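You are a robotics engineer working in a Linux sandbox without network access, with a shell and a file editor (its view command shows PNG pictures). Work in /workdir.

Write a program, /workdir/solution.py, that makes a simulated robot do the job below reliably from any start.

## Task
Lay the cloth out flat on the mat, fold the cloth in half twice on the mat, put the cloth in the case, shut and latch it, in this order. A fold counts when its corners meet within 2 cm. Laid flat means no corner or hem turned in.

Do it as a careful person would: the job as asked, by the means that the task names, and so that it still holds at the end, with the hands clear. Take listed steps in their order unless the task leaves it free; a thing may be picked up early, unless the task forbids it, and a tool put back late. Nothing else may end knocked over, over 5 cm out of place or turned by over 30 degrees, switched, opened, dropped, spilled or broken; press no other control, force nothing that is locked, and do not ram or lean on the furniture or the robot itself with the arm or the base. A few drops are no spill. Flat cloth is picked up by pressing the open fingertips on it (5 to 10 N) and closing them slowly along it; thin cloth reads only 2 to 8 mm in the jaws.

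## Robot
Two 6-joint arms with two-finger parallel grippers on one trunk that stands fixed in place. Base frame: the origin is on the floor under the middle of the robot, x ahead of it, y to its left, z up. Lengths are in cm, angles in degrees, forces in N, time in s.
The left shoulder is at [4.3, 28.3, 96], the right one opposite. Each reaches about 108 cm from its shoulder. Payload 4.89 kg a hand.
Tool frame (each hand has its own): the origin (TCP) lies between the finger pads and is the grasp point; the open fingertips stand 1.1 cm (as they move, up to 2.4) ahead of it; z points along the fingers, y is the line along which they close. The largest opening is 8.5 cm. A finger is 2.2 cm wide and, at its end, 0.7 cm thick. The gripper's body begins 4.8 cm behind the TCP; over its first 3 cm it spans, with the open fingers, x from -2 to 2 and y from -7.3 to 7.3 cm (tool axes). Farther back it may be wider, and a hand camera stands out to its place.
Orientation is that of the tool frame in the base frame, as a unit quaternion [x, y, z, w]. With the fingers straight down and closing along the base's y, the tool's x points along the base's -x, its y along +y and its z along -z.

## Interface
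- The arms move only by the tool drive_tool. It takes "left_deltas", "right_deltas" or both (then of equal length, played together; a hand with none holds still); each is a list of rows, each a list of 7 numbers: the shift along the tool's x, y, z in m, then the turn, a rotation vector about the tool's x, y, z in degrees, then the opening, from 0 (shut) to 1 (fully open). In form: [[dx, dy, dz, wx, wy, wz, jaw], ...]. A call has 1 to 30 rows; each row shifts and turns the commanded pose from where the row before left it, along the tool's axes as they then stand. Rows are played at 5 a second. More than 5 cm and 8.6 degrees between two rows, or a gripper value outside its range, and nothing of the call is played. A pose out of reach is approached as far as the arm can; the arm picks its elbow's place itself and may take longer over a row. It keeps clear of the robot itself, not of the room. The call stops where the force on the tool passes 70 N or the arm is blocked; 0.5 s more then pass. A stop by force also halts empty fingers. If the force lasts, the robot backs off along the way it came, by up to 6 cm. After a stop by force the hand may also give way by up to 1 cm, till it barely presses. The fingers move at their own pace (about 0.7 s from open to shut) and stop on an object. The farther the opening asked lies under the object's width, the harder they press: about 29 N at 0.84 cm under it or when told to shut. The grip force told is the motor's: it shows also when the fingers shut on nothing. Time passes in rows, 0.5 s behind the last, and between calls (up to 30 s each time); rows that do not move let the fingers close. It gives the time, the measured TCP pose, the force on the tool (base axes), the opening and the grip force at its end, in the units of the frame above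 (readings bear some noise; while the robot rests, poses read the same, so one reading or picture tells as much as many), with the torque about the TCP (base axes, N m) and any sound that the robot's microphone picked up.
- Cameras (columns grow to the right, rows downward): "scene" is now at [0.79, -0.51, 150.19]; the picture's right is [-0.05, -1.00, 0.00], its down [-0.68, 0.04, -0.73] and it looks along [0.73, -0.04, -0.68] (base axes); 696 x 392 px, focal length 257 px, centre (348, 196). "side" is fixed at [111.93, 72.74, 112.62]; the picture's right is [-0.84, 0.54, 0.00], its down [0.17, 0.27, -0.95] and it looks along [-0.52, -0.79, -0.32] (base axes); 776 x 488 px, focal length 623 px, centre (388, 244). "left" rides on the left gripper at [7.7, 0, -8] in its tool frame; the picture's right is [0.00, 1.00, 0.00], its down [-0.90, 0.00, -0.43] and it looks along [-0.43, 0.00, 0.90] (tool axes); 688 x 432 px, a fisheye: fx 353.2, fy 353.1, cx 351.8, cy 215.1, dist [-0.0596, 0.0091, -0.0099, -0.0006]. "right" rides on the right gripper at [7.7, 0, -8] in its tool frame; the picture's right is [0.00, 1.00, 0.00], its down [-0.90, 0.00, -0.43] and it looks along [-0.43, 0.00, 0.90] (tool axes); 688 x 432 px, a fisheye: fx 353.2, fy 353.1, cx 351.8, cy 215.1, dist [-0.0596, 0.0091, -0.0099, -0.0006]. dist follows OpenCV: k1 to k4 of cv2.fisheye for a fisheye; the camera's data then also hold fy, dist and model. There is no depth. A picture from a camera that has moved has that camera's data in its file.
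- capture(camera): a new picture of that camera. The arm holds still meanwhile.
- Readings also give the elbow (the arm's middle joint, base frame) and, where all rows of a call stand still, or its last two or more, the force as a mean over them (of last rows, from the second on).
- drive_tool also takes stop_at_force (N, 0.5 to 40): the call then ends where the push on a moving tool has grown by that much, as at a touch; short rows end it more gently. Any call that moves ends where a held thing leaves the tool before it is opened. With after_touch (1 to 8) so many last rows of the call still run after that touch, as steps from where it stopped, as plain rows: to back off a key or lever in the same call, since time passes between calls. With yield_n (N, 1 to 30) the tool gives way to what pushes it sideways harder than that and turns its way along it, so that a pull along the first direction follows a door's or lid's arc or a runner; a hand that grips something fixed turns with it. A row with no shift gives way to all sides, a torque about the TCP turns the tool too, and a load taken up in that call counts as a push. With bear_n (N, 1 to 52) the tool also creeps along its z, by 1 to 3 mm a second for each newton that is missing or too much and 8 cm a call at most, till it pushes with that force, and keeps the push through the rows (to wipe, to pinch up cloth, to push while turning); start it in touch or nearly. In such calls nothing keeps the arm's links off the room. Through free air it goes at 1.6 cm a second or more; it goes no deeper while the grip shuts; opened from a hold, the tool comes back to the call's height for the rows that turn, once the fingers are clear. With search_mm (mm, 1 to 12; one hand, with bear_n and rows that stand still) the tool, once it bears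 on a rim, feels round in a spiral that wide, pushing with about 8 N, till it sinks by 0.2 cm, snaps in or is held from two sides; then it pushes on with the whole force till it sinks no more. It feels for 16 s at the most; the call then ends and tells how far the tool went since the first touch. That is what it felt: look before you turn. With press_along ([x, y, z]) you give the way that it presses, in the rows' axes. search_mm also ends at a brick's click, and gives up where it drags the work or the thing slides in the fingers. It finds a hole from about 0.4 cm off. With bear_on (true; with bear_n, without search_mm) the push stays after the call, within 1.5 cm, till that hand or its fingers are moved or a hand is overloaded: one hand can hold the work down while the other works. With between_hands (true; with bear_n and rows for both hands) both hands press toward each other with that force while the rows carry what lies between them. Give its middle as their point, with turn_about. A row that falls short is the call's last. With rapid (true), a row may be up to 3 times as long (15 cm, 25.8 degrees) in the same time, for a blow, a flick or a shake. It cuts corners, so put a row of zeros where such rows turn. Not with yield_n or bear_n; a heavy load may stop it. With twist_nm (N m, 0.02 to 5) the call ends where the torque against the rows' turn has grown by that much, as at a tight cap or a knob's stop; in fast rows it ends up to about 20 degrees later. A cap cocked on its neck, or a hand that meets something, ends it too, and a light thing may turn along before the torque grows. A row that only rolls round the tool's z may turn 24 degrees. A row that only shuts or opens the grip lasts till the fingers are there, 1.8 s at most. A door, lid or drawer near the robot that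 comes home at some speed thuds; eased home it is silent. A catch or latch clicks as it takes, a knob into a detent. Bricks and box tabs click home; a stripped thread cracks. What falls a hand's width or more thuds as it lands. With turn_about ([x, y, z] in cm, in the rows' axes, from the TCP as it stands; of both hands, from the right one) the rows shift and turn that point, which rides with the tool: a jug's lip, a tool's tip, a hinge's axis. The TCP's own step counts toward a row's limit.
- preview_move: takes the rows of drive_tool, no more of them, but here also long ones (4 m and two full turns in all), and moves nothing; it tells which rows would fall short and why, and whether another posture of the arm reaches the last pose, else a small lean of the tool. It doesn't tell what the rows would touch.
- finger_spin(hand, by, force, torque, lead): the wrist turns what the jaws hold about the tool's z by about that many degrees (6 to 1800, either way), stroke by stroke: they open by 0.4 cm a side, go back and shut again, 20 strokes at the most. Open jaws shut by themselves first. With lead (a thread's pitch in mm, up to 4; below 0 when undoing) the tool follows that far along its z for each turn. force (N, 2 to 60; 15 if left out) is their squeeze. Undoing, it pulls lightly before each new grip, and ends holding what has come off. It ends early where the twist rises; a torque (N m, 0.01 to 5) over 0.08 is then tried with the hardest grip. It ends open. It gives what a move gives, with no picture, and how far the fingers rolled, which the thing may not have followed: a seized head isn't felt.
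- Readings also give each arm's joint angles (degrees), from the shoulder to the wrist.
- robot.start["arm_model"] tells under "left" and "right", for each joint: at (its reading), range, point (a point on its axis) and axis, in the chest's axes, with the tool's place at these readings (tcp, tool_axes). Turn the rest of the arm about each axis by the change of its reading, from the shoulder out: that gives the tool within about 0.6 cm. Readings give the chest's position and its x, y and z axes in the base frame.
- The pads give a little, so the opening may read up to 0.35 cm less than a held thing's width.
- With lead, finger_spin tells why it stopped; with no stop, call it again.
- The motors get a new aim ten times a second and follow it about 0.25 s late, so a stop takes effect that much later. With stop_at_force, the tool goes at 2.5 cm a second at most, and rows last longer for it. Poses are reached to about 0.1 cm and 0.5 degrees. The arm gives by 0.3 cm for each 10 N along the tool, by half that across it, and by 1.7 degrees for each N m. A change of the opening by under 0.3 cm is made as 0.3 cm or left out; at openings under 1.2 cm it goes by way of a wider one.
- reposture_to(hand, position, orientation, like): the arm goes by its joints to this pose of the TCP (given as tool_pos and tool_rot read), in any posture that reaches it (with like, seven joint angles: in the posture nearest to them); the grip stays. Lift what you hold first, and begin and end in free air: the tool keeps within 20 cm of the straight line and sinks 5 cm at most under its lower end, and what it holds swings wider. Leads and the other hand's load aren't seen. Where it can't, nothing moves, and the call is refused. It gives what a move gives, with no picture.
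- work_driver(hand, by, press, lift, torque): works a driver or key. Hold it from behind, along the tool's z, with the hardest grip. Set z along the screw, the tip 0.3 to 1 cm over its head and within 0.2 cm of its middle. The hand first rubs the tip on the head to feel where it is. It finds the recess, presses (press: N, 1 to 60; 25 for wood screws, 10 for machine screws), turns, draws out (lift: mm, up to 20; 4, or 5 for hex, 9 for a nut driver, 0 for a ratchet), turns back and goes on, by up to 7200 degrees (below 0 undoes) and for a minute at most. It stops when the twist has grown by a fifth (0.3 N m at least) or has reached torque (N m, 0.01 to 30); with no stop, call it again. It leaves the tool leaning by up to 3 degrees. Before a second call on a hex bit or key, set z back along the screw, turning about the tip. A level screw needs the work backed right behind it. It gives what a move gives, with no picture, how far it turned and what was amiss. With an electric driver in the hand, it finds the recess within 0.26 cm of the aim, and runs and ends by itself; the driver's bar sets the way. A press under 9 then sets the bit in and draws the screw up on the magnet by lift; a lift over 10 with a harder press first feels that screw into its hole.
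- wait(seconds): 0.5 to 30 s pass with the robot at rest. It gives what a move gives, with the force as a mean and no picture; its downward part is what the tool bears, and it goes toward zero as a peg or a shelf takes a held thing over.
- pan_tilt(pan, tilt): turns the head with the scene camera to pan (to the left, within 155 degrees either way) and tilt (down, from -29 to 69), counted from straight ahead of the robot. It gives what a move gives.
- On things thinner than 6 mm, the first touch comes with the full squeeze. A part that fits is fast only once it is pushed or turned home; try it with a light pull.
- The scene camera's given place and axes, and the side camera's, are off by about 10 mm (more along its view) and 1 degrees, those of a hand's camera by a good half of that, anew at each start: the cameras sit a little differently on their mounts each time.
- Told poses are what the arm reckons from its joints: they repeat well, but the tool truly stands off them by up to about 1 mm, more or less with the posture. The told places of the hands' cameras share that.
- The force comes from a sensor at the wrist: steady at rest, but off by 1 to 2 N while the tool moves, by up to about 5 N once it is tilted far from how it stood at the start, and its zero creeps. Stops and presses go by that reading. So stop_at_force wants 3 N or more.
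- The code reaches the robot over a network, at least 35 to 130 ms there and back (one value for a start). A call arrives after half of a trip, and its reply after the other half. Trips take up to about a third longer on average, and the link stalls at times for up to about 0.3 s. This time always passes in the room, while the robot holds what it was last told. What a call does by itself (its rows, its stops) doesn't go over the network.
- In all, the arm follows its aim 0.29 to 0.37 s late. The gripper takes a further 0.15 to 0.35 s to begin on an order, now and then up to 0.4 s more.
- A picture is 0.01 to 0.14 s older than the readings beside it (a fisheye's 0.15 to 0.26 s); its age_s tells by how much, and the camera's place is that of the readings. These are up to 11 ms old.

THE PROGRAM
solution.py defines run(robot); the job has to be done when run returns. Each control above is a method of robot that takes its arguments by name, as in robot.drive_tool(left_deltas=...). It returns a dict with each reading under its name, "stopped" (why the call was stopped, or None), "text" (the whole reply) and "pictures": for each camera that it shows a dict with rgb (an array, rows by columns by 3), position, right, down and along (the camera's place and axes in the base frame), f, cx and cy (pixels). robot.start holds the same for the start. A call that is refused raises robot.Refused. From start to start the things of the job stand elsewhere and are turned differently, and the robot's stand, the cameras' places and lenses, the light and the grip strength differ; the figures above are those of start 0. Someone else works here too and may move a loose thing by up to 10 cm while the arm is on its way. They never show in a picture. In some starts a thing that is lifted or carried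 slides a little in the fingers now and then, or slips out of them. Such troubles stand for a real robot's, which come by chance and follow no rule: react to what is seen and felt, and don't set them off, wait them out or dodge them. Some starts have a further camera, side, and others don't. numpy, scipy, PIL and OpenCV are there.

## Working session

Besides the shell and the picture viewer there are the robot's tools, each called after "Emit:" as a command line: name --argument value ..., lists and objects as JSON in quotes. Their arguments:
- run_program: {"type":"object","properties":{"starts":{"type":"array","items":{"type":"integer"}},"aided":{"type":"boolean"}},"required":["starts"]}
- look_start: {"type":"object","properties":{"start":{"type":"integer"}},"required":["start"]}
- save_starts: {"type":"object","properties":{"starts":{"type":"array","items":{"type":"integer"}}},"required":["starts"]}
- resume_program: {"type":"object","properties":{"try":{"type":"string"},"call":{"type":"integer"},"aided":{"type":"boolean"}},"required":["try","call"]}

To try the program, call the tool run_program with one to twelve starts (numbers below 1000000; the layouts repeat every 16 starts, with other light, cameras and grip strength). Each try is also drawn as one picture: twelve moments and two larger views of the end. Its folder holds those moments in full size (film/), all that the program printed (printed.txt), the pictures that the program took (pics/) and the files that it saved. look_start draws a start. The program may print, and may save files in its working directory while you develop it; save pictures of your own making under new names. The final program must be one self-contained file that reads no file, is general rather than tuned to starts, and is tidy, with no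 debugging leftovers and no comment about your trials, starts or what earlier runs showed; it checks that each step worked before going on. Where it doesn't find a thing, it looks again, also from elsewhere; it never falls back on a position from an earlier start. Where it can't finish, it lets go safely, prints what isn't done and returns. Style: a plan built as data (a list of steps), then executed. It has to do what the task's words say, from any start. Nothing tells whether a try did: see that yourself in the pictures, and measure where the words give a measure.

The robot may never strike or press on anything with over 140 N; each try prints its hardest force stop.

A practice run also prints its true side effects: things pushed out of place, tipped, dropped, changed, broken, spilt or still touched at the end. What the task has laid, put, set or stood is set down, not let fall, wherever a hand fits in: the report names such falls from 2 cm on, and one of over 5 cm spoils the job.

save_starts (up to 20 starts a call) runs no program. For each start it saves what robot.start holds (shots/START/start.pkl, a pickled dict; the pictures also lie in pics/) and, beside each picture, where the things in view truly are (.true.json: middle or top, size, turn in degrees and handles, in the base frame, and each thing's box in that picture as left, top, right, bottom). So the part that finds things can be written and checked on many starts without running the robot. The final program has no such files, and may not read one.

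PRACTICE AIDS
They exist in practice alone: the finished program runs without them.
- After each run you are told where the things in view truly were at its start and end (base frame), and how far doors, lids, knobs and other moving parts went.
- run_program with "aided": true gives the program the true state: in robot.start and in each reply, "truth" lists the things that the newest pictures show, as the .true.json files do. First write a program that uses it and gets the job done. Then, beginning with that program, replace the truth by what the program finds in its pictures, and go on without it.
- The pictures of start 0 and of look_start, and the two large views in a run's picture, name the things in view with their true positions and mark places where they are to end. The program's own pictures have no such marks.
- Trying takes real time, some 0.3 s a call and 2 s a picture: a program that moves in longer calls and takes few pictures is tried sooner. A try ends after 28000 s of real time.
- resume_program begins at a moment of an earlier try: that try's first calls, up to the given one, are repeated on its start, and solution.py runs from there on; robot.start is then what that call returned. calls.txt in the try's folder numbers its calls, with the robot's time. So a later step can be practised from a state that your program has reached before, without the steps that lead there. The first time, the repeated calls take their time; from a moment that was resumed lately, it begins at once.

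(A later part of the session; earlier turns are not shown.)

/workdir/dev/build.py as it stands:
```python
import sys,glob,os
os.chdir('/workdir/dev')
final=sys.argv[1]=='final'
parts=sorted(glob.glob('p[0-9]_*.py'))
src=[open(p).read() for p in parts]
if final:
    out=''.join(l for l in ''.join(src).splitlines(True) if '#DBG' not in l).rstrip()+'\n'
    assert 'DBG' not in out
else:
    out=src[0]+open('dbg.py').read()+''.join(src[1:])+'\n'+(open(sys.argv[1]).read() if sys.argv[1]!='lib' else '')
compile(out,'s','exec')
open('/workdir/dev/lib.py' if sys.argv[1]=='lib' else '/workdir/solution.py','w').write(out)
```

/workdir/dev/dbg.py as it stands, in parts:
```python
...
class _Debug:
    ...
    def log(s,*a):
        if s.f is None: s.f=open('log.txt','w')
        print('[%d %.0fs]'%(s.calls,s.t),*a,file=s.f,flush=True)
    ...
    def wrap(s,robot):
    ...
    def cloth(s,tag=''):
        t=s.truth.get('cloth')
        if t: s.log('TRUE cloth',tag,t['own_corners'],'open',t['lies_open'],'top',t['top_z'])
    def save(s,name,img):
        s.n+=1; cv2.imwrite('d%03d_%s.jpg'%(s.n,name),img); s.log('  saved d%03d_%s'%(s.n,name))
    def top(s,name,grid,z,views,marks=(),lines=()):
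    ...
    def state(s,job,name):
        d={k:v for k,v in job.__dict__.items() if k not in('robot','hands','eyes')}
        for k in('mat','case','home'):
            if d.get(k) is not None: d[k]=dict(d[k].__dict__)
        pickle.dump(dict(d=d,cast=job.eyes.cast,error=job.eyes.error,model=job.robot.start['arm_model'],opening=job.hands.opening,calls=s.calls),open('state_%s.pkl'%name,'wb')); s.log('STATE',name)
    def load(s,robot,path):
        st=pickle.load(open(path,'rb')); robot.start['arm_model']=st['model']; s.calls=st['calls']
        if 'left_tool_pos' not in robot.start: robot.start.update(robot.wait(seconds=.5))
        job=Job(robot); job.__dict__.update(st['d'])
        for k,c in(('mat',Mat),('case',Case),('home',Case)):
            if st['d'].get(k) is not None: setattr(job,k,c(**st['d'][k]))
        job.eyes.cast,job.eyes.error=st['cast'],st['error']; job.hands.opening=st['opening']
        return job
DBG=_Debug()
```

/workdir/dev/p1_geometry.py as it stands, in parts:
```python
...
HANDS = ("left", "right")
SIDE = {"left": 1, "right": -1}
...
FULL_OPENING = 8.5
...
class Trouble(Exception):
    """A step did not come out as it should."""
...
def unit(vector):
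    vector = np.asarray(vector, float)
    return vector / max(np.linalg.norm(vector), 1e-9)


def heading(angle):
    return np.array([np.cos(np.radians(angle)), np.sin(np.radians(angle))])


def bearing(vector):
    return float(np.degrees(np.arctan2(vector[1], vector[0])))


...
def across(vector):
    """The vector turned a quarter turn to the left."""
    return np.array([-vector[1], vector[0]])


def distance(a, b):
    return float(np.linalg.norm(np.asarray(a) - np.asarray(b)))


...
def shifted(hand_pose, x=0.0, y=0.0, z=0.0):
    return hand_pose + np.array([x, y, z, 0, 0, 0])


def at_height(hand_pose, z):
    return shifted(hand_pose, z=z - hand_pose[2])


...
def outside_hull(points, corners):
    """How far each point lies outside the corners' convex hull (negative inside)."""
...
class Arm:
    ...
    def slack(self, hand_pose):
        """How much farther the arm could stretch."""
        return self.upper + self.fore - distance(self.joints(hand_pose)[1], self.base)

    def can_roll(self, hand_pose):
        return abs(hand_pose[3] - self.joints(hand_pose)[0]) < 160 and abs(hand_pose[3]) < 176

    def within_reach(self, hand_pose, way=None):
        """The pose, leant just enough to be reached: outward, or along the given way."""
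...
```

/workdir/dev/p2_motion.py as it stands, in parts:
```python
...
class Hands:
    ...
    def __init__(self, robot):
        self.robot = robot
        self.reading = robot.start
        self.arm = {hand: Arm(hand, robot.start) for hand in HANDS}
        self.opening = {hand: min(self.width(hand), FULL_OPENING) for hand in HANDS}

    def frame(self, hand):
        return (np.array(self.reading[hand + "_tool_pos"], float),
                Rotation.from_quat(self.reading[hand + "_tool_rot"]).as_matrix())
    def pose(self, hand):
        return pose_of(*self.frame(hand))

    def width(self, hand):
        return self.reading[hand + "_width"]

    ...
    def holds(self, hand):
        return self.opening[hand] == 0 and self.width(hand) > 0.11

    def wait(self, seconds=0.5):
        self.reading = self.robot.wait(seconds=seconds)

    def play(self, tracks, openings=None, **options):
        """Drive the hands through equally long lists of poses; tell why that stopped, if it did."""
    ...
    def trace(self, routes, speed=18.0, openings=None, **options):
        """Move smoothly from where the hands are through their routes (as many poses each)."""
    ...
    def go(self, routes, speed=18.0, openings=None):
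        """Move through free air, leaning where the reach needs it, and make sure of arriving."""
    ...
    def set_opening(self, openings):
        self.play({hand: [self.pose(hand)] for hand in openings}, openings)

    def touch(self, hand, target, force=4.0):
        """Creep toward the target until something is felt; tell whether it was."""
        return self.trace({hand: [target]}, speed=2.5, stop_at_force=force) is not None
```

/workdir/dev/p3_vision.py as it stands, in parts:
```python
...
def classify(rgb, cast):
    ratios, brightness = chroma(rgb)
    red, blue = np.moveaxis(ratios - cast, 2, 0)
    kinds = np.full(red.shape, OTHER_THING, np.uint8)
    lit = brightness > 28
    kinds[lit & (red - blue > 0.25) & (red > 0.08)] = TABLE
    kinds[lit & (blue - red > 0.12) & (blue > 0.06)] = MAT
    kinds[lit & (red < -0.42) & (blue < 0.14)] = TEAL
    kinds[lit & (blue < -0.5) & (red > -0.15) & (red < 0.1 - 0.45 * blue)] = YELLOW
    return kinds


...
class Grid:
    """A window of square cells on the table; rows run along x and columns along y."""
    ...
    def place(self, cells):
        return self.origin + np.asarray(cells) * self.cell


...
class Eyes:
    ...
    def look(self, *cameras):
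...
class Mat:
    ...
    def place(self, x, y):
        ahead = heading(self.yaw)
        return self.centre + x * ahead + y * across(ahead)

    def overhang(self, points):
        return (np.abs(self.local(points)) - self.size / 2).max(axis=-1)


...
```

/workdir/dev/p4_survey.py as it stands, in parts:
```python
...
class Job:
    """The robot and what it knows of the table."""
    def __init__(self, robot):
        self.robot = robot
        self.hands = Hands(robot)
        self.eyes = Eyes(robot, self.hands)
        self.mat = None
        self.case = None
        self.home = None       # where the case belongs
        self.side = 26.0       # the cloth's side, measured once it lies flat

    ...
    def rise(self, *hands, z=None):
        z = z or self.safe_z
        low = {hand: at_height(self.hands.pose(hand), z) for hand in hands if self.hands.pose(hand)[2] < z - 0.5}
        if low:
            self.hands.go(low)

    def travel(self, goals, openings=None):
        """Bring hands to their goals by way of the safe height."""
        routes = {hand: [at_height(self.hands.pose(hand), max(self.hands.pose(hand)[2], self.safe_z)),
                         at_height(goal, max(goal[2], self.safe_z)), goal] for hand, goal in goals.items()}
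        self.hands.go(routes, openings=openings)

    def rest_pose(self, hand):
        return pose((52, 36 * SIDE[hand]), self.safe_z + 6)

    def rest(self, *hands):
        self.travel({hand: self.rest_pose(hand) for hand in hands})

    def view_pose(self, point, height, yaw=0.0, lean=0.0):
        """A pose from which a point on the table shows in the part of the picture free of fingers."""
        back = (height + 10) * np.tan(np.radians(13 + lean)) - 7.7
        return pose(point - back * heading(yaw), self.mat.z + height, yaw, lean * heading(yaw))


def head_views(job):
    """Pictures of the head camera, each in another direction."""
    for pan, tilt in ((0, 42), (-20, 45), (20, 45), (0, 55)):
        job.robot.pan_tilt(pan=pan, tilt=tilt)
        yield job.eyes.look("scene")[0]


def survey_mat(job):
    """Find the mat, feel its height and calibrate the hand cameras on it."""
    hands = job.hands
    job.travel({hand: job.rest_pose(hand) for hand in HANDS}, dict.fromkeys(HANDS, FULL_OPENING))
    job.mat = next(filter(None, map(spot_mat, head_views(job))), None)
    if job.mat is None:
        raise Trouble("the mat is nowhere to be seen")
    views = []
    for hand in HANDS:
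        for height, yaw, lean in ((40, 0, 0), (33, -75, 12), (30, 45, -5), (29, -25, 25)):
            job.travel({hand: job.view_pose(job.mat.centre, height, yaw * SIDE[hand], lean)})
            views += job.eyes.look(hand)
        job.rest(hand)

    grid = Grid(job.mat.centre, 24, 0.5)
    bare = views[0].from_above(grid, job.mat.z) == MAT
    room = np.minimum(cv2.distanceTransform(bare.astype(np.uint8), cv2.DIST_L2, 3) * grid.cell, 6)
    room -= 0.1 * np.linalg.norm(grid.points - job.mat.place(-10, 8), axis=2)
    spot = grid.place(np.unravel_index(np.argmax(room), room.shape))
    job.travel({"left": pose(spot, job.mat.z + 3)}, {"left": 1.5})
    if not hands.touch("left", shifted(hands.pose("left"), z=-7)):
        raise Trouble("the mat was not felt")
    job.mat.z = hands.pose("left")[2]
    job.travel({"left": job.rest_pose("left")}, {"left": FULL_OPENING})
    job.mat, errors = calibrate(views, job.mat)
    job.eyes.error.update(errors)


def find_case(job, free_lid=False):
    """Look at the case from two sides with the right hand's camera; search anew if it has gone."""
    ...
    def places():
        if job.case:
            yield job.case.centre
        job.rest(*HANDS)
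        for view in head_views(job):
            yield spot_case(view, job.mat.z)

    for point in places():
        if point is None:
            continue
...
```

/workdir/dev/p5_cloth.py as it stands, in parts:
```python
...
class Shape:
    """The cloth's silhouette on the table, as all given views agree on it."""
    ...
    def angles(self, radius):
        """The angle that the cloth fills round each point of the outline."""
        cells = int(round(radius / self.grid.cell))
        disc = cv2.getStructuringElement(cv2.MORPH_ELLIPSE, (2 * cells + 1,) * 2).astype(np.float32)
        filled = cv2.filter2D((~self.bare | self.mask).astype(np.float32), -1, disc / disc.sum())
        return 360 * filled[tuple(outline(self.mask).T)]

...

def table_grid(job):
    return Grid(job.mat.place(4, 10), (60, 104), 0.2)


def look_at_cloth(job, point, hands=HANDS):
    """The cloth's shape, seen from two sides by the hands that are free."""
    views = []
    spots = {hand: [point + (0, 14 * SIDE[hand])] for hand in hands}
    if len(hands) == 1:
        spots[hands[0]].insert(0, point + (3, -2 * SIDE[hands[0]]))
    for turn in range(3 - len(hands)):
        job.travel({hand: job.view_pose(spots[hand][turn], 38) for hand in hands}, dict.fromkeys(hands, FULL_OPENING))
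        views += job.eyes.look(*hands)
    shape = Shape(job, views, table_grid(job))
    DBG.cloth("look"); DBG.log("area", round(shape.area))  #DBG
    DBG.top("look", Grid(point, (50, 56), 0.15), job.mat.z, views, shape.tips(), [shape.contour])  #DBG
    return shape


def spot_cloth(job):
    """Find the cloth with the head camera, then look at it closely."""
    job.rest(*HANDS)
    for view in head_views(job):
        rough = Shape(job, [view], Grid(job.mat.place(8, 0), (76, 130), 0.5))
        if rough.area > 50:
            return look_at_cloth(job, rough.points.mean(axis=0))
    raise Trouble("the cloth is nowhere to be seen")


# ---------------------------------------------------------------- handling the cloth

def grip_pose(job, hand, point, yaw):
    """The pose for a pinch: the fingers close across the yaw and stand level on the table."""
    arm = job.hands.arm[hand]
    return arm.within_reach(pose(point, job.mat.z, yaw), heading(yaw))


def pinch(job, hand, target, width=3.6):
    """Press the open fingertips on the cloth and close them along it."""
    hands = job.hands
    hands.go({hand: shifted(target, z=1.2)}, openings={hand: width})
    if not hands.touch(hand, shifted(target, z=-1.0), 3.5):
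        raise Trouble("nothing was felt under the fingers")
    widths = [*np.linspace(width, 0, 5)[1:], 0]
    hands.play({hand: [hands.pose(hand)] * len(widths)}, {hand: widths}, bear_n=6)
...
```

View /tmp/m.png

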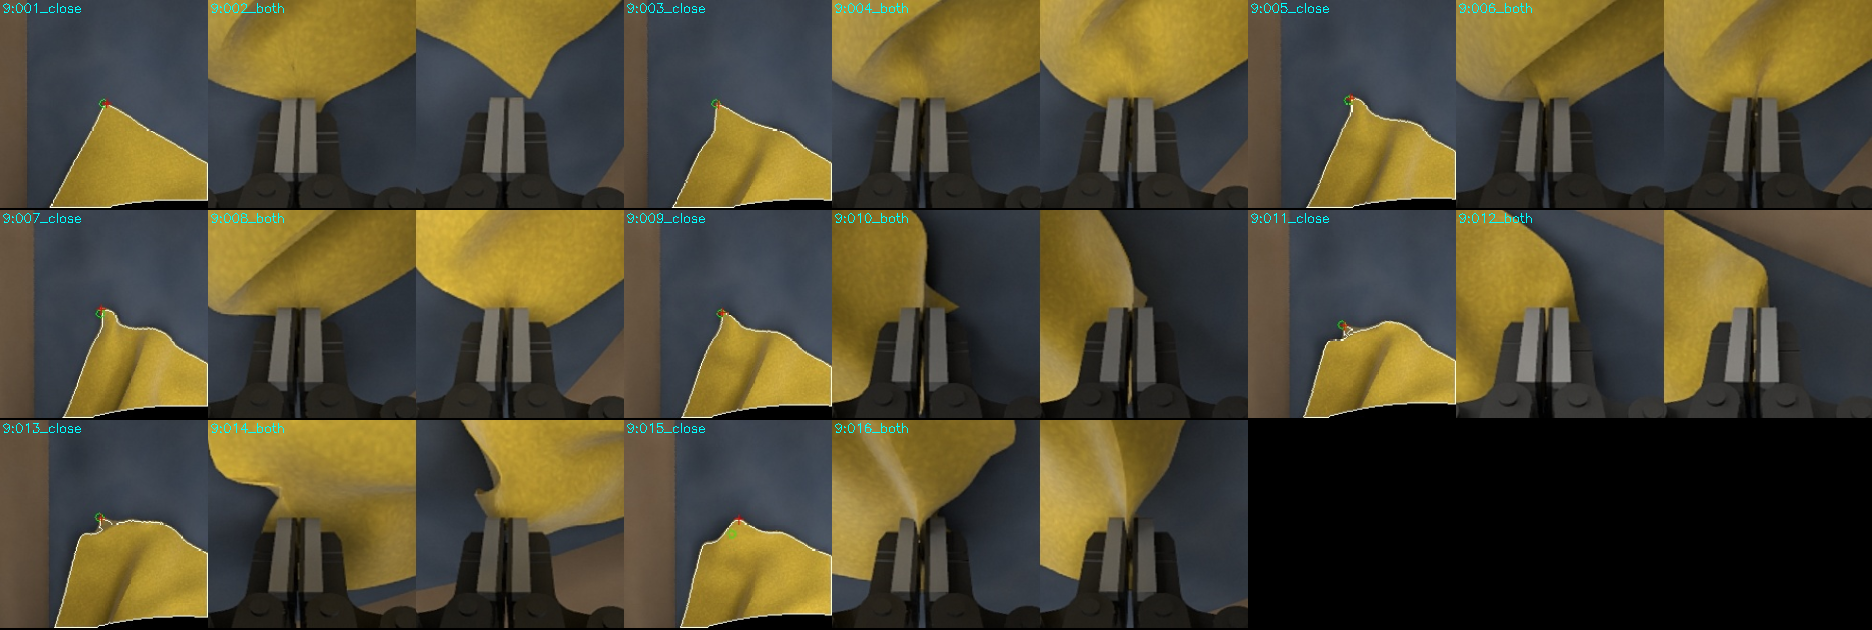

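```bash
cd /workdir/dev; python3 - <<'E'
s=open('p2_motion.py').read()
s=s.replace('''FULL_OPENING) for hand in HANDS}

    def frame''','''FULL_OPENING) for hand in HANDS}
        self.empty = dict.fromkeys(HANDS, 0.0)     # what the jaws read when shut on nothing

    def frame''').replace('self.width(hand) > 0.11','self.width(hand) > self.empty[hand] + 0.055')
open('p2_motion.py','w').write(s)
s=open('p4_survey.py').read()
s=s.replace('''    job.travel({hand: job.rest_pose(hand) for hand in HANDS}, dict.fromkeys(HANDS, FULL_OPENING))
''','''    job.rest(*HANDS)
    hands.set_opening(dict.fromkeys(HANDS, 0))
    hands.wait(1)
    hands.empty = {hand: hands.width(hand) for hand in HANDS}
    hands.set_opening(dict.fromkeys(HANDS, FULL_OPENING))
''').replace('self.side = 26.0','self.side = 25.0')
s=s.replace('''        routes = {hand: [at_height(self.hands.pose(hand), max(self.hands.pose(hand)[2], self.safe_z)),
                         at_height(goal, max(goal[2], self.safe_z)), goal] for hand, goal in goals.items()}
''','''        routes = {hand: [at_height(step, max(step[2], self.safe_z)) for step in (self.hands.pose(hand), goal)] + [goal]
                  for hand, goal in goals.items()}
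''')
open('p4_survey.py','w').write(s)
s=open('dbg.py').read()
s=s.replace("opening=job.hands.opening,","opening=job.hands.opening,empty=job.hands.empty,").replace("job.hands.opening=st['opening']","job.hands.opening=st['opening']; job.hands.empty=st['empty']")
s=s.replace("    def save(s,name,img):","""    def gaps(s):
        t=s.truth.get('cloth')
        if not t: return ''
        K=np.array(t['own_corners']); return 'd01,12,23,30,02,13=%s open %.2f'%(np.round([distance(K[a],K[b]) for a,b in((0,1),(1,2),(2,3),(3,0),(0,2),(1,3))],1),t['lies_open'])
    def save(s,name,img):""").replace("t['lies_open'],'top',t['top_z'])","'top',t['top_z'],s.gaps())").replace("t['own_corners'],'open',","t['own_corners'],")
open('dbg.py','w').write(s)
s=open('p3_vision.py').read()
s=s.replace("(blue < -0.5) & (red > -0.15)","(blue < -0.45) & (red > -0.15)")
open('p3_vision.py','w').write(s)
s=open('p5_cloth.py').read()
a=s.index('def table_grid')
s=s[:a].rstrip()+'''

    def corner_near(self, point, within):
        """The jutting point that is nearest to a given one, or None."""
        tips = [tip for tip in self.tips() if distance(tip, point) < within]
        return min(tips, key=lambda tip: distance(tip, point), default=None)

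    def box(self):
        """The corners of the smallest rectangle round the cloth."""
        return cv2.boxPoints(cv2.minAreaRect(self.contour.astype(np.float32))).astype(float)

    def quad(self):
        """The four points of the outline that reach farthest into the corners of its box."""
        middle = self.box().mean(axis=0)
        return np.array([self.contour[np.argmax(self.contour @ (corner - middle))] for corner in self.box()])

    def squareness(self, corner):
        """How many degrees the outline round a corner is off a right angle."""
        index = np.argmin(np.linalg.norm(self.contour - corner, axis=1))
        return max(abs(self.angles(radius)[index] - 97) for radius in (2.0, 4.5))


'''+'''def look_at_cloth(job, point, hands=HANDS):
    """The cloth's shape, seen from two sides by the hands that are free."""
    views = []
    spots = {hand: [point + (-2, 13 * SIDE[hand])] for hand in hands}
    if len(hands) == 1:
        spots[hands[0]].insert(0, point + (2, -2 * SIDE[hands[0]]))
    for turn in range(3 - len(hands)):
        job.travel({hand: job.view_pose(spots[hand][turn], 38) for hand in hands}, dict.fromkeys(hands, FULL_OPENING))
        views += job.eyes.look(*hands)
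    shape = Shape(job, views, Grid(job.mat.place(4, 10), (60, 104), 0.2))
    if shape.area < 50:
        raise Trouble("the cloth is not where it was")
    DBG.cloth("look"); DBG.log("area", round(shape.area))  #DBG
    DBG.top("look", Grid(shape.points.mean(axis=0), 40, 0.12), job.mat.z, views, shape.tips(), [])  #DBG
    return shape


def spot_cloth(job):
    """Find the cloth with the head camera, then look at it closely."""
    job.rest(*HANDS)
    for view in head_views(job):
        rough = Shape(job, [view], Grid(job.mat.place(8, 0), (76, 130), 0.5))
        if rough.area > 50:
            return look_at_cloth(job, rough.points.mean(axis=0))
    raise Trouble("the cloth is nowhere to be seen")


def flatness_faults(shape):
    """What keeps the silhouette from being a whole, flat square."""
    quad = shape.quad()
    sides = np.linalg.norm(quad - np.roll(quad, 1, axis=0), axis=1)
    diagonals = np.linalg.norm(quad[:2] - quad[2:], axis=1)
    checks = {
        "small": shape.area > 450,
        "uneven": np.ptp([*sides, *(diagonals / 2 ** 0.5)]) < 0.9,
        "hem": np.abs(outside_hull(shape.contour, quad)).max() < 0.75,
        "corner": max(shape.squareness(corner) for corner in quad) < 20,
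    }
    DBG.log("flat?", sides, diagonals / 2 ** .5, np.abs(outside_hull(shape.contour, quad)).max().round(2), [round(shape.squareness(c)) for c in quad], [k for k, v in checks.items() if not v])  #DBG
    return [name for name, passed in checks.items() if not passed]


# ---------------------------------------------------------------- handling the cloth

PINCH_WIDTH = 3.2
HEM_INSET = 2.0                # a pinch's middle from the hem that is lifted
END_INSET = 1.9                # and from that hem's end


def grip_pose(job, hand, point, yaw):
    """The pose for a pinch: the fingers close across the yaw and stand level on the table."""
    arm = job.hands.arm[hand]
    options = []
    for turn in (0, 10, -10, 20, -20, 35, -35, 50, -50):
        for half in (0, 180, -180):
            option = arm.within_reach(pose(point, job.mat.z, wrap(yaw) + turn + half), heading(yaw + turn))
            if arm.slack(option) > 1.5 and arm.can_roll(option):
                options.append((abs(turn) + np.linalg.norm(option[4:]) + abs(half) / 9, tuple(option)))
    if not options:
        raise Trouble(f"the cloth is out of the {hand} hand's reach")
    return np.array(min(options)[1])


def pinch(job, hand, target, width=PINCH_WIDTH):
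    """Press the open fingertips on the cloth and close them along it; tell whether they hold it."""
    hands = job.hands
    hands.go({hand: [shifted(target, z=5), shifted(target, z=1.3)]}, openings={hand: width})
    if not hands.touch(hand, shifted(target, z=-1.0), 3.5):
        raise Trouble("nothing was felt under the fingers")
    down = hands.pose(hand)
    hands.play({hand: [down] * 3}, {hand: [width / 2, 0, 0]}, bear_n=7)
    hands.trace({hand: [shifted(down, z=1.5)]}, 6)
    DBG.log("pinch", hand, np.round(target, 1), hands.width(hand), hands.holds(hand))  #DBG
    return hands.holds(hand)


def pinch_corner(job, hand, corner, plan_grip):
    """Look closely at a corner and pinch it where plan_grip says; after a miss, farther in."""
    for deeper in (0, 0.5, 1.0):
        point, yaw = plan_grip(corner, None, deeper)
        above = shifted(grip_pose(job, hand, point, yaw), z=11)
        if deeper:
            job.hands.go({hand: above}, openings={hand: 6})
        else:
            job.travel({hand: above}, {hand: 6})
        close = Shape(job, job.eyes.look(hand), Grid(corner, 20, 0.1))
        corner = close.corner_near(corner, 3.0) if close.area > 10 else None
        if corner is None:
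            DBG.top("lost", close.grid, job.mat.z, close.views, [], [])  #DBG
            raise Trouble("the cloth's corner is no longer there")
        point, yaw = plan_grip(corner, close, deeper)
        DBG.top("close", close.grid, job.mat.z, close.views, [corner, point], [])  #DBG
        if pinch(job, hand, grip_pose(job, hand, point, yaw)):
            return
        job.hands.set_opening({hand: PINCH_WIDTH})
    raise Trouble("the fingers did not get hold of the cloth")


def pinch_tip(job, hand, shape, tip):
    """Pinch a jutting tip, the fingers closing across it; give the way from it into the cloth."""
    inward = shape.inward(tip)
    pinch_corner(job, hand, tip, lambda corner, close, deeper: (
        corner + (2.5 + deeper) * (close.inward(corner) if close else inward), bearing(inward)))
    return inward


def pinch_hem_end(job, hand, shape, corner, far_end):
    """Pinch the hem from corner to far_end at its corner, the fingers closing across the hem."""
    along = unit(far_end - corner)
    inward = across(along) * np.sign(across(along) @ shape.inward(corner))
    pinch_corner(job, hand, corner, lambda seen, close, deeper: (
        seen + (END_INSET + deeper) * along + (HEM_INSET + deeper) * inward, bearing(along)))


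def carry(job, routes, speed=15.0):
    """Move the cloth, and make sure that it is still held."""
    job.hands.go(routes, speed)
    if not all(map(job.hands.holds, routes)):
        raise Trouble("the cloth slipped out of the fingers")


def let_go(job, *hands):
    job.hands.set_opening(dict.fromkeys(hands, PINCH_WIDTH))
    job.hands.go({hand: shifted(job.hands.pose(hand), z=8) for hand in hands}, 10)


def undo_pinch(job, hand):
    """Open the fingers while they press on the table, which draws the pinched ridge flat."""
    hands = job.hands
    hands.touch(hand, at_height(hands.pose(hand), job.mat.z - 1), 3.0)
    down = hands.pose(hand)
    hands.play({hand: [down] * 2}, {hand: [PINCH_WIDTH / 2, PINCH_WIDTH + 0.3]}, bear_n=4)
    hands.go({hand: shifted(down, z=6)}, 10)


def trail_out(job, yaw):
    """Hang the cloth from the left hand and trail it over the table, toward the left."""
    hands, mat = job.hands, job.mat
    start, end = mat.place(-6, -10), mat.place(-6, 33)
    carry(job, {"left": [at_height(hands.pose("left"), mat.z + 30), pose(start, mat.z + 37, yaw)]}, 18)
    hands.wait(1)
    carry(job, {"left": [pose(start + (0, 4), mat.z + 32, yaw), pose(end - (0, 8), mat.z + 4, yaw),
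                         pose(end, mat.z + 1.5, yaw)]}, 12)


def lay_down(job, end_x, end_y):
    """Lift the cloth by both hands and trail it onto the table, the hands coming toward the robot."""
    hands, mat = job.hands, job.mat
    now = {hand: hands.pose(hand) for hand in HANDS}
    line = (now["left"] - now["right"])[:2]
    middle, span = (now["left"] + now["right"])[:2] / 2, min(np.linalg.norm(line), 30)
    swing = wrap(mat.yaw + 90 - bearing(line))
    yaws = {hand: now[hand][3] + swing for hand in HANDS}
    yaws = {hand: np.copysign(90, wrap(yaw)) for hand, yaw in yaws.items()}

    def both(centre, height, share=1.0):
        half = heading(bearing(line) + share * swing) * span / 2
        return {hand: pose(centre + SIDE[hand] * half, mat.z + height, now[hand][3] + share * (yaws[hand] - now[hand][3]))
                for hand in HANDS}

    def follow(steps, speed):
        carry(job, {hand: [step[hand] for step in steps] for hand in HANDS}, speed)

    start = mat.place(end_x + job.side + 4, end_y)
    follow([both(middle + share * (start - middle), job.side + 3, share) for share in np.linspace(0, 1, 6)], 15)
    hands.wait(1)
    DBG.cloth("hang")  #DBG
    follow([both(mat.place(end_x + ahead, end_y), height) for ahead, height in
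            ((job.side + 1, job.side - 3), (7, 4), (0, 1.2))], 10)


def open_up(job, shape):
    """From a heap to a hold on two neighbouring corners.

    Trailed by one corner, the cloth lies as a kite.  Stretched between that corner and the
    kite's shoulder and trailed again, it shows a neighbour of the held corner as its far tip.
    """
    hands, mat = job.hands, job.mat
    tip = shape.tips()[0]
    for _ in range(5):
        inward = pinch_tip(job, "left", shape, tip)
        trail_out(job, -90 if heading(hands.pose("left")[3]) @ inward > 0 else 90)
        held = hands.pose("left")[:2]
        shape = look_at_cloth(job, held - (0, 22), ["right"])
        reach = np.linalg.norm(shape.contour - held, axis=1)
        tip = shape.contour[np.argmax(reach)]
        DBG.log("LENGTH", reach.max())  #DBG
        if reach.max() > 1.06 * job.side:
            break
        let_go(job, "left")
        job.rest("right")
    else:
        raise Trouble("no corner of the cloth came free")

    axis = across(unit(tip - held))
    shoulders = [other for other in shape.tips() if distance(other, held) > 0.72 * job.side]
    shoulder = max(shoulders, key=lambda other: abs((other - held) @ axis), default=tip)
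    pinch_hem_end(job, "right", shape, shoulder, held)
    lay_down(job, -18, 8)
    let_go(job, "right")
    held = hands.pose("left")[:2]
    shape = look_at_cloth(job, held + (10, -13), ["right"])
    if shape.area > 0.78 * job.side ** 2:
        undo_pinch(job, "left")
        return
    corners = [other for other in shape.tips() if abs(distance(other, held) - job.side + 2) < 4]
    if not corners:
        raise Trouble("no second corner of the cloth came free")
    pinch_hem_end(job, "right", shape, max(corners, key=lambda other: other[0]), held)
    lay_on_mat(job)


def lay_on_mat(job):
    lay_down(job, -job.mat.size[0] / 2 + 1.5 + HEM_INSET, 0)
    for hand in HANDS:
        undo_pinch(job, hand)


def soundest_hem(job, shape):
    """The left and right ends of the hem that is straightest and has the cleanest corners."""
    quad = shape.quad()
    options = []
    for ends in zip(quad, np.roll(quad, 1, axis=0)):
        left, right = sorted(ends, key=lambda end: -end[1])
        fault = max(map(shape.squareness, ends)) + 6 * abs(distance(left, right) - job.side)
        fault += 30 * abs(unit(left - right)[0])
        options.append((fault, tuple(left), tuple(right)))
    DBG.log("hems", [round(o[0]) for o in options])  #DBG
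    fault, left, right = min(options)
    return (np.array(left), np.array(right)) if fault < 60 else None


def pinch_hem(job, shape, left, right):
    pinch_hem_end(job, "left", shape, left, right)
    pinch_hem_end(job, "right", shape, right, left)


def release_safely(job):
    """Lower whatever cloth is still held, let go and bring the hands clear."""
    hands = job.hands
    held = [hand for hand in HANDS if hands.holds(hand)]
    if held:
        hands.trace({hand: [at_height(hands.pose(hand), job.mat.z + 3)] for hand in held}, 10)
    hands.set_opening({hand: max(hands.opening[hand], PINCH_WIDTH) for hand in HANDS})
    job.rise(*HANDS)


def spread_cloth(job):
    """Lay the cloth out flat on the mat."""
    point = None
    for _ in range(10):
        try:
            shape = spot_cloth(job) if point is None else look_at_cloth(job, point)
            if not flatness_faults(shape) and job.mat.overhang(shape.contour).max() < 0:
                job.side = float(np.sqrt(shape.area))
                return shape
            hem = soundest_hem(job, shape) if shape.area > 0.7 * job.side ** 2 else None
            if hem:
                pinch_hem(job, shape, *hem)
                lay_on_mat(job)
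            else:
                job.rest("right")
                open_up(job, shape)
            point = job.mat.place(-4, 0)
        except Trouble as trouble:
            print(f"Spreading: {trouble}; starting afresh.")
            DBG.log("TROUBLE", trouble)  #DBG
            release_safely(job)
            point = None
    raise Trouble("the cloth would not lie flat")


'''
open('p5_cloth.py','w').write(s)
E
cat > e7.py <<'E'
def run(robot):
    robot=DBG.wrap(robot); DBG.keep=True
    job=Job(robot); survey_mat(job); find_case(job); DBG.state(job,'survey')
    shape=spread_cloth(job); DBG.state(job,'flat'); print('flat',DBG.calls,DBG.gaps())
E
python3 build.py e7.py
```

```text
(no output)
```

Emit:
run_program --starts '[0,3,6,9,14,25]' --aided true

```text
start 0: the program crashed; ended at 788 s after 386 calls; force stops 0; side effects: none; picture: runs/010_start0/film.png
truly, at the start (base frame, cm): cloth middle [77.1, 34.0, 75.6], its own corners [[87.3, 34.7, 74.1], [80.0, 28.3, 74.1], [67.6, 35.0, 74.1], [73.2, 43.3, 74.1]], 30% lying open; mat top [81.0, 0.0, 74.2], turned -90.0 degrees; case top [83.3, -41.7, 74.4], turned 172.0 degrees; case latch middle [84.8, -30.5, 78.4], turned to 75.0 degrees (shut 0.0, open 75.0)
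truly, at the end (base frame, cm): cloth middle [76.1, -1.2, 74.5], its own corners [[70.1, 12.7, 74.3], [87.2, 11.9, 74.3], [89.4, -14.8, 74.3], [68.9, -13.9, 74.4]], 79% lying open; mat top [81.0, 0.0, 74.2], turned -90.0 degrees; case top [83.3, -41.7, 74.4], turned 172.0 degrees; case latch middle [84.8, -30.5, 78.4], turned to 75.0 degrees (shut 0.0, open 75.0); case middle [83.4, -41.3, 76.9], turned 172.0 degrees
truly, parts that move: case latch turns from 0 (shut) to 75 (open) degrees: 75 at the start, 75 to 75 on the way, 75 at the end; case lid turns from 0 (shut) to 112 (open) degrees: 112 at the start, 112 to 112 on the way, 112 at the end
Spreading: the cloth's corner is no longer there; starting afresh.
Spreading: the cloth slipped out of the fingers; starting afresh.
Spreading: the cloth's corner is no longer there; starting afresh.
Spreading: the cloth's corner is no longer there; starting afresh.
Spreading: the fingers did not get hold of the cloth; starting afresh.
Traceback (most recent call last):
  File "solution.py", line 1080, in run
    shape=spread_cloth(job); DBG.state(job,'flat'); print('flat',DBG.calls,DBG.gaps())
  File "solution.py", line 1073, in spread_cloth
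    raise Trouble("the cloth would not lie flat")
<run_path>.Trouble: the cloth would not lie flat

start 3: the program crashed; ended at 1017 s after 517 calls; force stops 0; side effects: none; picture: runs/010_start3/film.png
truly, at the start (base frame, cm): cloth middle [74.4, 31.6, 76.1], its own corners [[80.6, 36.8, 74.7], [79.5, 27.3, 74.1], [65.2, 19.8, 74.1], [75.7, 40.2, 74.1]], 32% lying open; mat top [81.0, 0.0, 74.2], turned -90.0 degrees; case top [85.6, -29.1, 74.5], turned 127.0 degrees; case lid middle [74.8, -37.1, 88.6], turned to 112.0 degrees (shut 0.0, open 112.0); case middle [85.9, -28.9, 77.0], turned 127.0 degrees; case latch middle [94.6, -22.4, 78.6], turned to 75.0 degrees (shut 0.0, open 75.0)
truly, at the end (base frame, cm): cloth middle [77.4, 0.6, 74.8], its own corners [[91.3, -12.3, 74.3], [87.3, 10.7, 74.7], [68.4, 12.6, 75.4], [71.5, -11.5, 74.5]], 74% lying open; mat top [81.0, 0.0, 74.2], turned -90.0 degrees; case top [85.6, -29.1, 74.5], turned 127.0 degrees; case lid middle [74.8, -37.1, 88.6], turned to 112.0 degrees (shut 0.0, open 112.0); case latch middle [94.6, -22.4, 78.6], turned to 75.0 degrees (shut 0.0, open 75.0); case middle [85.9, -28.9, 77.0], turned 127.0 degrees
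truly, parts that move: case lid turns from 0 (shut) to 112 (open) degrees: 112 at the start, 112 to 112 on the way, 112 at the end; case latch turns from 0 (shut) to 75 (open) degrees: 75 at the start, 75 to 75 on the way, 75 at the end
Spreading: the cloth's corner is no longer there; starting afresh.
Spreading: the cloth's corner is no longer there; starting afresh.
Spreading: the fingers did not get hold of the cloth; starting afresh.
Traceback (most recent call last):
  File "solution.py", line 1080, in run
    shape=spread_cloth(job); DBG.state(job,'flat'); print('flat',DBG.calls,DBG.gaps())
  File "solution.py", line 1073, in spread_cloth
    raise Trouble("the cloth would not lie flat")
<run_path>.Trouble: the cloth would not lie flat

start 6: the program crashed; ended at 850 s after 434 calls; force stops 0; side effects: none; picture: runs/010_start6/film.png
truly, at the start (base frame, cm): cloth middle [70.9, 32.8, 75.3], its own corners [[79.5, 38.9, 74.1], [77.7, 30.1, 74.1], [61.1, 26.6, 74.1], [67.7, 40.5, 74.1]], 36% lying open; mat top [81.0, 0.0, 74.2], turned -90.0 degrees; case top [71.0, -45.6, 74.4], turned -7.0 degrees; case lid middle [72.7, -32.5, 88.7], turned to 112.0 degrees (shut 0.0, open 112.0); case middle [70.9, -46.0, 76.9], turned -7.0 degrees
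truly, at the end (base frame, cm): cloth middle [83.7, 20.0, 76.0], its own corners [[89.2, 22.9, 74.1], [82.8, 17.1, 74.3], [86.3, 27.5, 75.2], [79.5, 21.3, 74.6]], 16% lying open; mat top [81.0, 0.0, 74.2], turned -90.0 degrees; case top [70.4, -45.1, 74.4], turned -20.0 degrees; case lid middle [75.0, -32.7, 88.7], turned to 112.0 degrees (shut 0.0, open 112.0); case latch middle [66.5, -55.7, 78.4], turned to 75.0 degrees (shut 0.0, open 75.0); case middle [70.3, -45.5, 76.9], turned -20.0 degrees
truly, parts that move: case lid turns from 0 (shut) to 112 (open) degrees: 112 at the start, 111.2 to 112 on the way, 112 at the end; case latch turns from 0 (shut) to 75 (open) degrees: 75 at the start, 75 to 75 on the way, 75 at the end
Spreading: the left hand did not get through (stopped in row 23 (right hand): the arm was blocked (forearm on something outside); the commanded pose is now the measured one); starting afresh.
Spreading: the fingers did not get hold of the cloth; starting afresh.
Spreading: the left hand did not get through (stopped in row 27 (left hand): the held thing left the tool; the commanded pose is now the measured one); starting afresh.
Spreading: no second corner of the cloth came free; starting afresh.
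Spreading: the cloth's corner is no longer there; starting afresh.
Spreading: the left hand did not get through (stopped in row 16 (right hand): the held thing left the tool; the commanded pose is now the measured one); starting afresh.
Spreading: the cloth's corner is no longer there; starting afresh.
Spreading: the cloth's corner is no longer there; starting afresh.
Traceback (most recent call last):
  File "solution.py", line 1080, in run
    shape=spread_cloth(job); DBG.state(job,'flat'); print('flat',DBG.calls,DBG.gaps())
  File "solution.py", line 1073, in spread_cloth
    raise Trouble("the cloth would not lie flat")
<run_path>.Trouble: the cloth would not lie flat

start 9: the program crashed; ended at 1077 s after 528 calls; force stops 0; side effects: none; picture: runs/010_start9/film.png
truly, at the start (base frame, cm): cloth middle [74.1, 30.3, 75.8], its own corners [[79.9, 36.4, 74.1], [78.1, 28.0, 74.1], [64.4, 23.9, 74.1], [77.8, 30.4, 77.0]], 24% lying open; mat top [81.0, 0.0, 74.2], turned -90.0 degrees; case top [87.2, -32.0, 74.4], turned 165.0 degrees; case lid middle [83.7, -44.7, 88.7], turned to 112.0 degrees (shut 0.0, open 112.0); case middle [87.3, -31.6, 76.9], turned 165.0 degrees; case latch middle [90.2, -21.1, 78.4], turned to 75.0 degrees (shut 0.0, open 75.0)
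truly, at the end (base frame, cm): cloth middle [69.1, 7.1, 74.8], its own corners [[83.3, -5.6, 74.3], [76.2, 15.9, 74.3], [60.2, 19.0, 74.4], [62.9, -3.1, 74.4]], 64% lying open; mat top [81.0, 0.0, 74.2], turned -90.0 degrees; case top [87.2, -32.0, 74.4], turned 165.0 degrees; case latch middle [90.2, -21.1, 78.4], turned to 75.0 degrees (shut 0.0, open 75.0)
truly, parts that move: case lid turns from 0 (shut) to 112 (open) degrees: 112 at the start, 112 to 112 on the way, 112 at the end; case latch turns from 0 (shut) to 75 (open) degrees: 75 at the start, 75 to 75 on the way, 75 at the end
Spreading: the fingers did not get hold of the cloth; starting afresh.
Spreading: the cloth's corner is no longer there; starting afresh.
Spreading: the cloth's corner is no longer there; starting afresh.
Spreading: no second corner of the cloth came free; starting afresh.
Spreading: the cloth slipped out of the fingers; starting afresh.
Spreading: no second corner of the cloth came free; starting afresh.
Spreading: the cloth's corner is no longer there; starting afresh.
Traceback (most recent call last):
  File "solution.py", line 1080, in run
    shape=spread_cloth(job); DBG.state(job,'flat'); print('flat',DBG.calls,DBG.gaps())
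  File "solution.py", line 1073, in spread_cloth
    raise Trouble("the cloth would not lie flat")
<run_path>.Trouble: the cloth would not lie flat

start 14: the program crashed; ended at 1150 s after 556 calls; force stops 0; side effects: none; picture: runs/010_start14/film.png
truly, at the start (base frame, cm): cloth middle [72.5, 32.8, 75.9], its own corners [[80.3, 36.0, 74.1], [75.8, 27.7, 74.1], [62.0, 31.1, 74.1], [76.9, 37.2, 74.2]], 25% lying open; mat top [81.0, 0.0, 74.2], turned -90.0 degrees; case top [82.7, -41.7, 74.4], turned -64.0 degrees; case latch middle [72.5, -46.6, 78.4], turned to 75.0 degrees (shut 0.0, open 75.0); case lid middle [94.6, -36.0, 88.7], turned to 112.0 degrees (shut 0.0, open 112.0); case middle [82.3, -41.9, 76.9], turned -64.0 degrees
truly, at the end (base frame, cm): cloth middle [73.4, 7.6, 74.7], its own corners [[88.4, 17.8, 76.3], [66.8, 15.7, 74.3], [65.3, -2.2, 75.0], [84.5, -5.6, 74.3]], 77% lying open; mat top [81.0, 0.0, 74.2], turned -90.0 degrees; case top [82.7, -41.7, 74.4], turned -64.0 degrees
truly, parts that move: case latch turns from 0 (shut) to 75 (open) degrees: 75 at the start, 75 to 75 on the way, 75 at the end; case lid turns from 0 (shut) to 112 (open) degrees: 112 at the start, 112 to 112 on the way, 112 at the end
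Spreading: the fingers did not get hold of the cloth; starting afresh.
Spreading: the fingers did not get hold of the cloth; starting afresh.
Spreading: the left hand did not get through (stopped in row 23 (left hand): the held thing left the tool; the commanded pose is now the measured one); starting afresh.
Traceback (most recent call last):
  File "solution.py", line 1080, in run
    shape=spread_cloth(job); DBG.state(job,'flat'); print('flat',DBG.calls,DBG.gaps())
  File "solution.py", line 1073, in spread_cloth
    raise Trouble("the cloth would not lie flat")
<run_path>.Trouble: the cloth would not lie flat

start 25: the program crashed; ended at 915 s after 482 calls; force stops 0; side effects: none; picture: runs/010_start25/film.png
truly, at the start (base frame, cm): cloth middle [74.1, 30.3, 75.8], its own corners [[79.9, 36.4, 74.1], [78.1, 28.0, 74.1], [64.4, 23.9, 74.1], [77.8, 30.4, 77.0]], 24% lying open; mat top [81.0, 0.0, 74.2], turned -90.0 degrees; case top [87.2, -32.0, 74.4], turned 165.0 degrees; case lid middle [83.7, -44.7, 88.7], turned to 112.0 degrees (shut 0.0, open 112.0); case latch middle [90.2, -21.1, 78.4], turned to 75.0 degrees (shut 0.0, open 75.0)
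truly, at the end (base frame, cm): cloth middle [76.8, -0.6, 74.5], its own corners [[70.2, 13.5, 74.3], [87.9, 11.4, 75.5], [89.1, -14.4, 75.3], [68.8, -12.9, 74.6]], 80% lying open; mat top [81.0, 0.0, 74.2], turned -90.0 degrees; case top [87.2, -32.0, 74.4], turned 165.0 degrees; case latch middle [90.2, -21.1, 78.4], turned to 75.0 degrees (shut 0.0, open 75.0); case lid middle [83.7, -44.7, 88.7], turned to 112.0 degrees (shut 0.0, open 112.0)
truly, parts that move: case lid turns from 0 (shut) to 112 (open) degrees: 112 at the start, 112 to 112 on the way, 112 at the end; case latch turns from 0 (shut) to 75 (open) degrees: 75 at the start, 75 to 75 on the way, 75 at the end
Spreading: no second corner of the cloth came free; starting afresh.
Spreading: the fingers did not get hold of the cloth; starting afresh.
Spreading: the cloth's corner is no longer there; starting afresh.
Spreading: the fingers did not get hold of the cloth; starting afresh.
Spreading: the fingers did not get hold of the cloth; starting afresh.
Traceback (most recent call last):
  File "solution.py", line 1080, in run
    shape=spread_cloth(job); DBG.state(job,'flat'); print('flat',DBG.calls,DBG.gaps())
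  File "solution.py", line 1073, in spread_cloth
    raise Trouble("the cloth would not lie flat")
<run_path>.Trouble: the cloth would not lie flat
```

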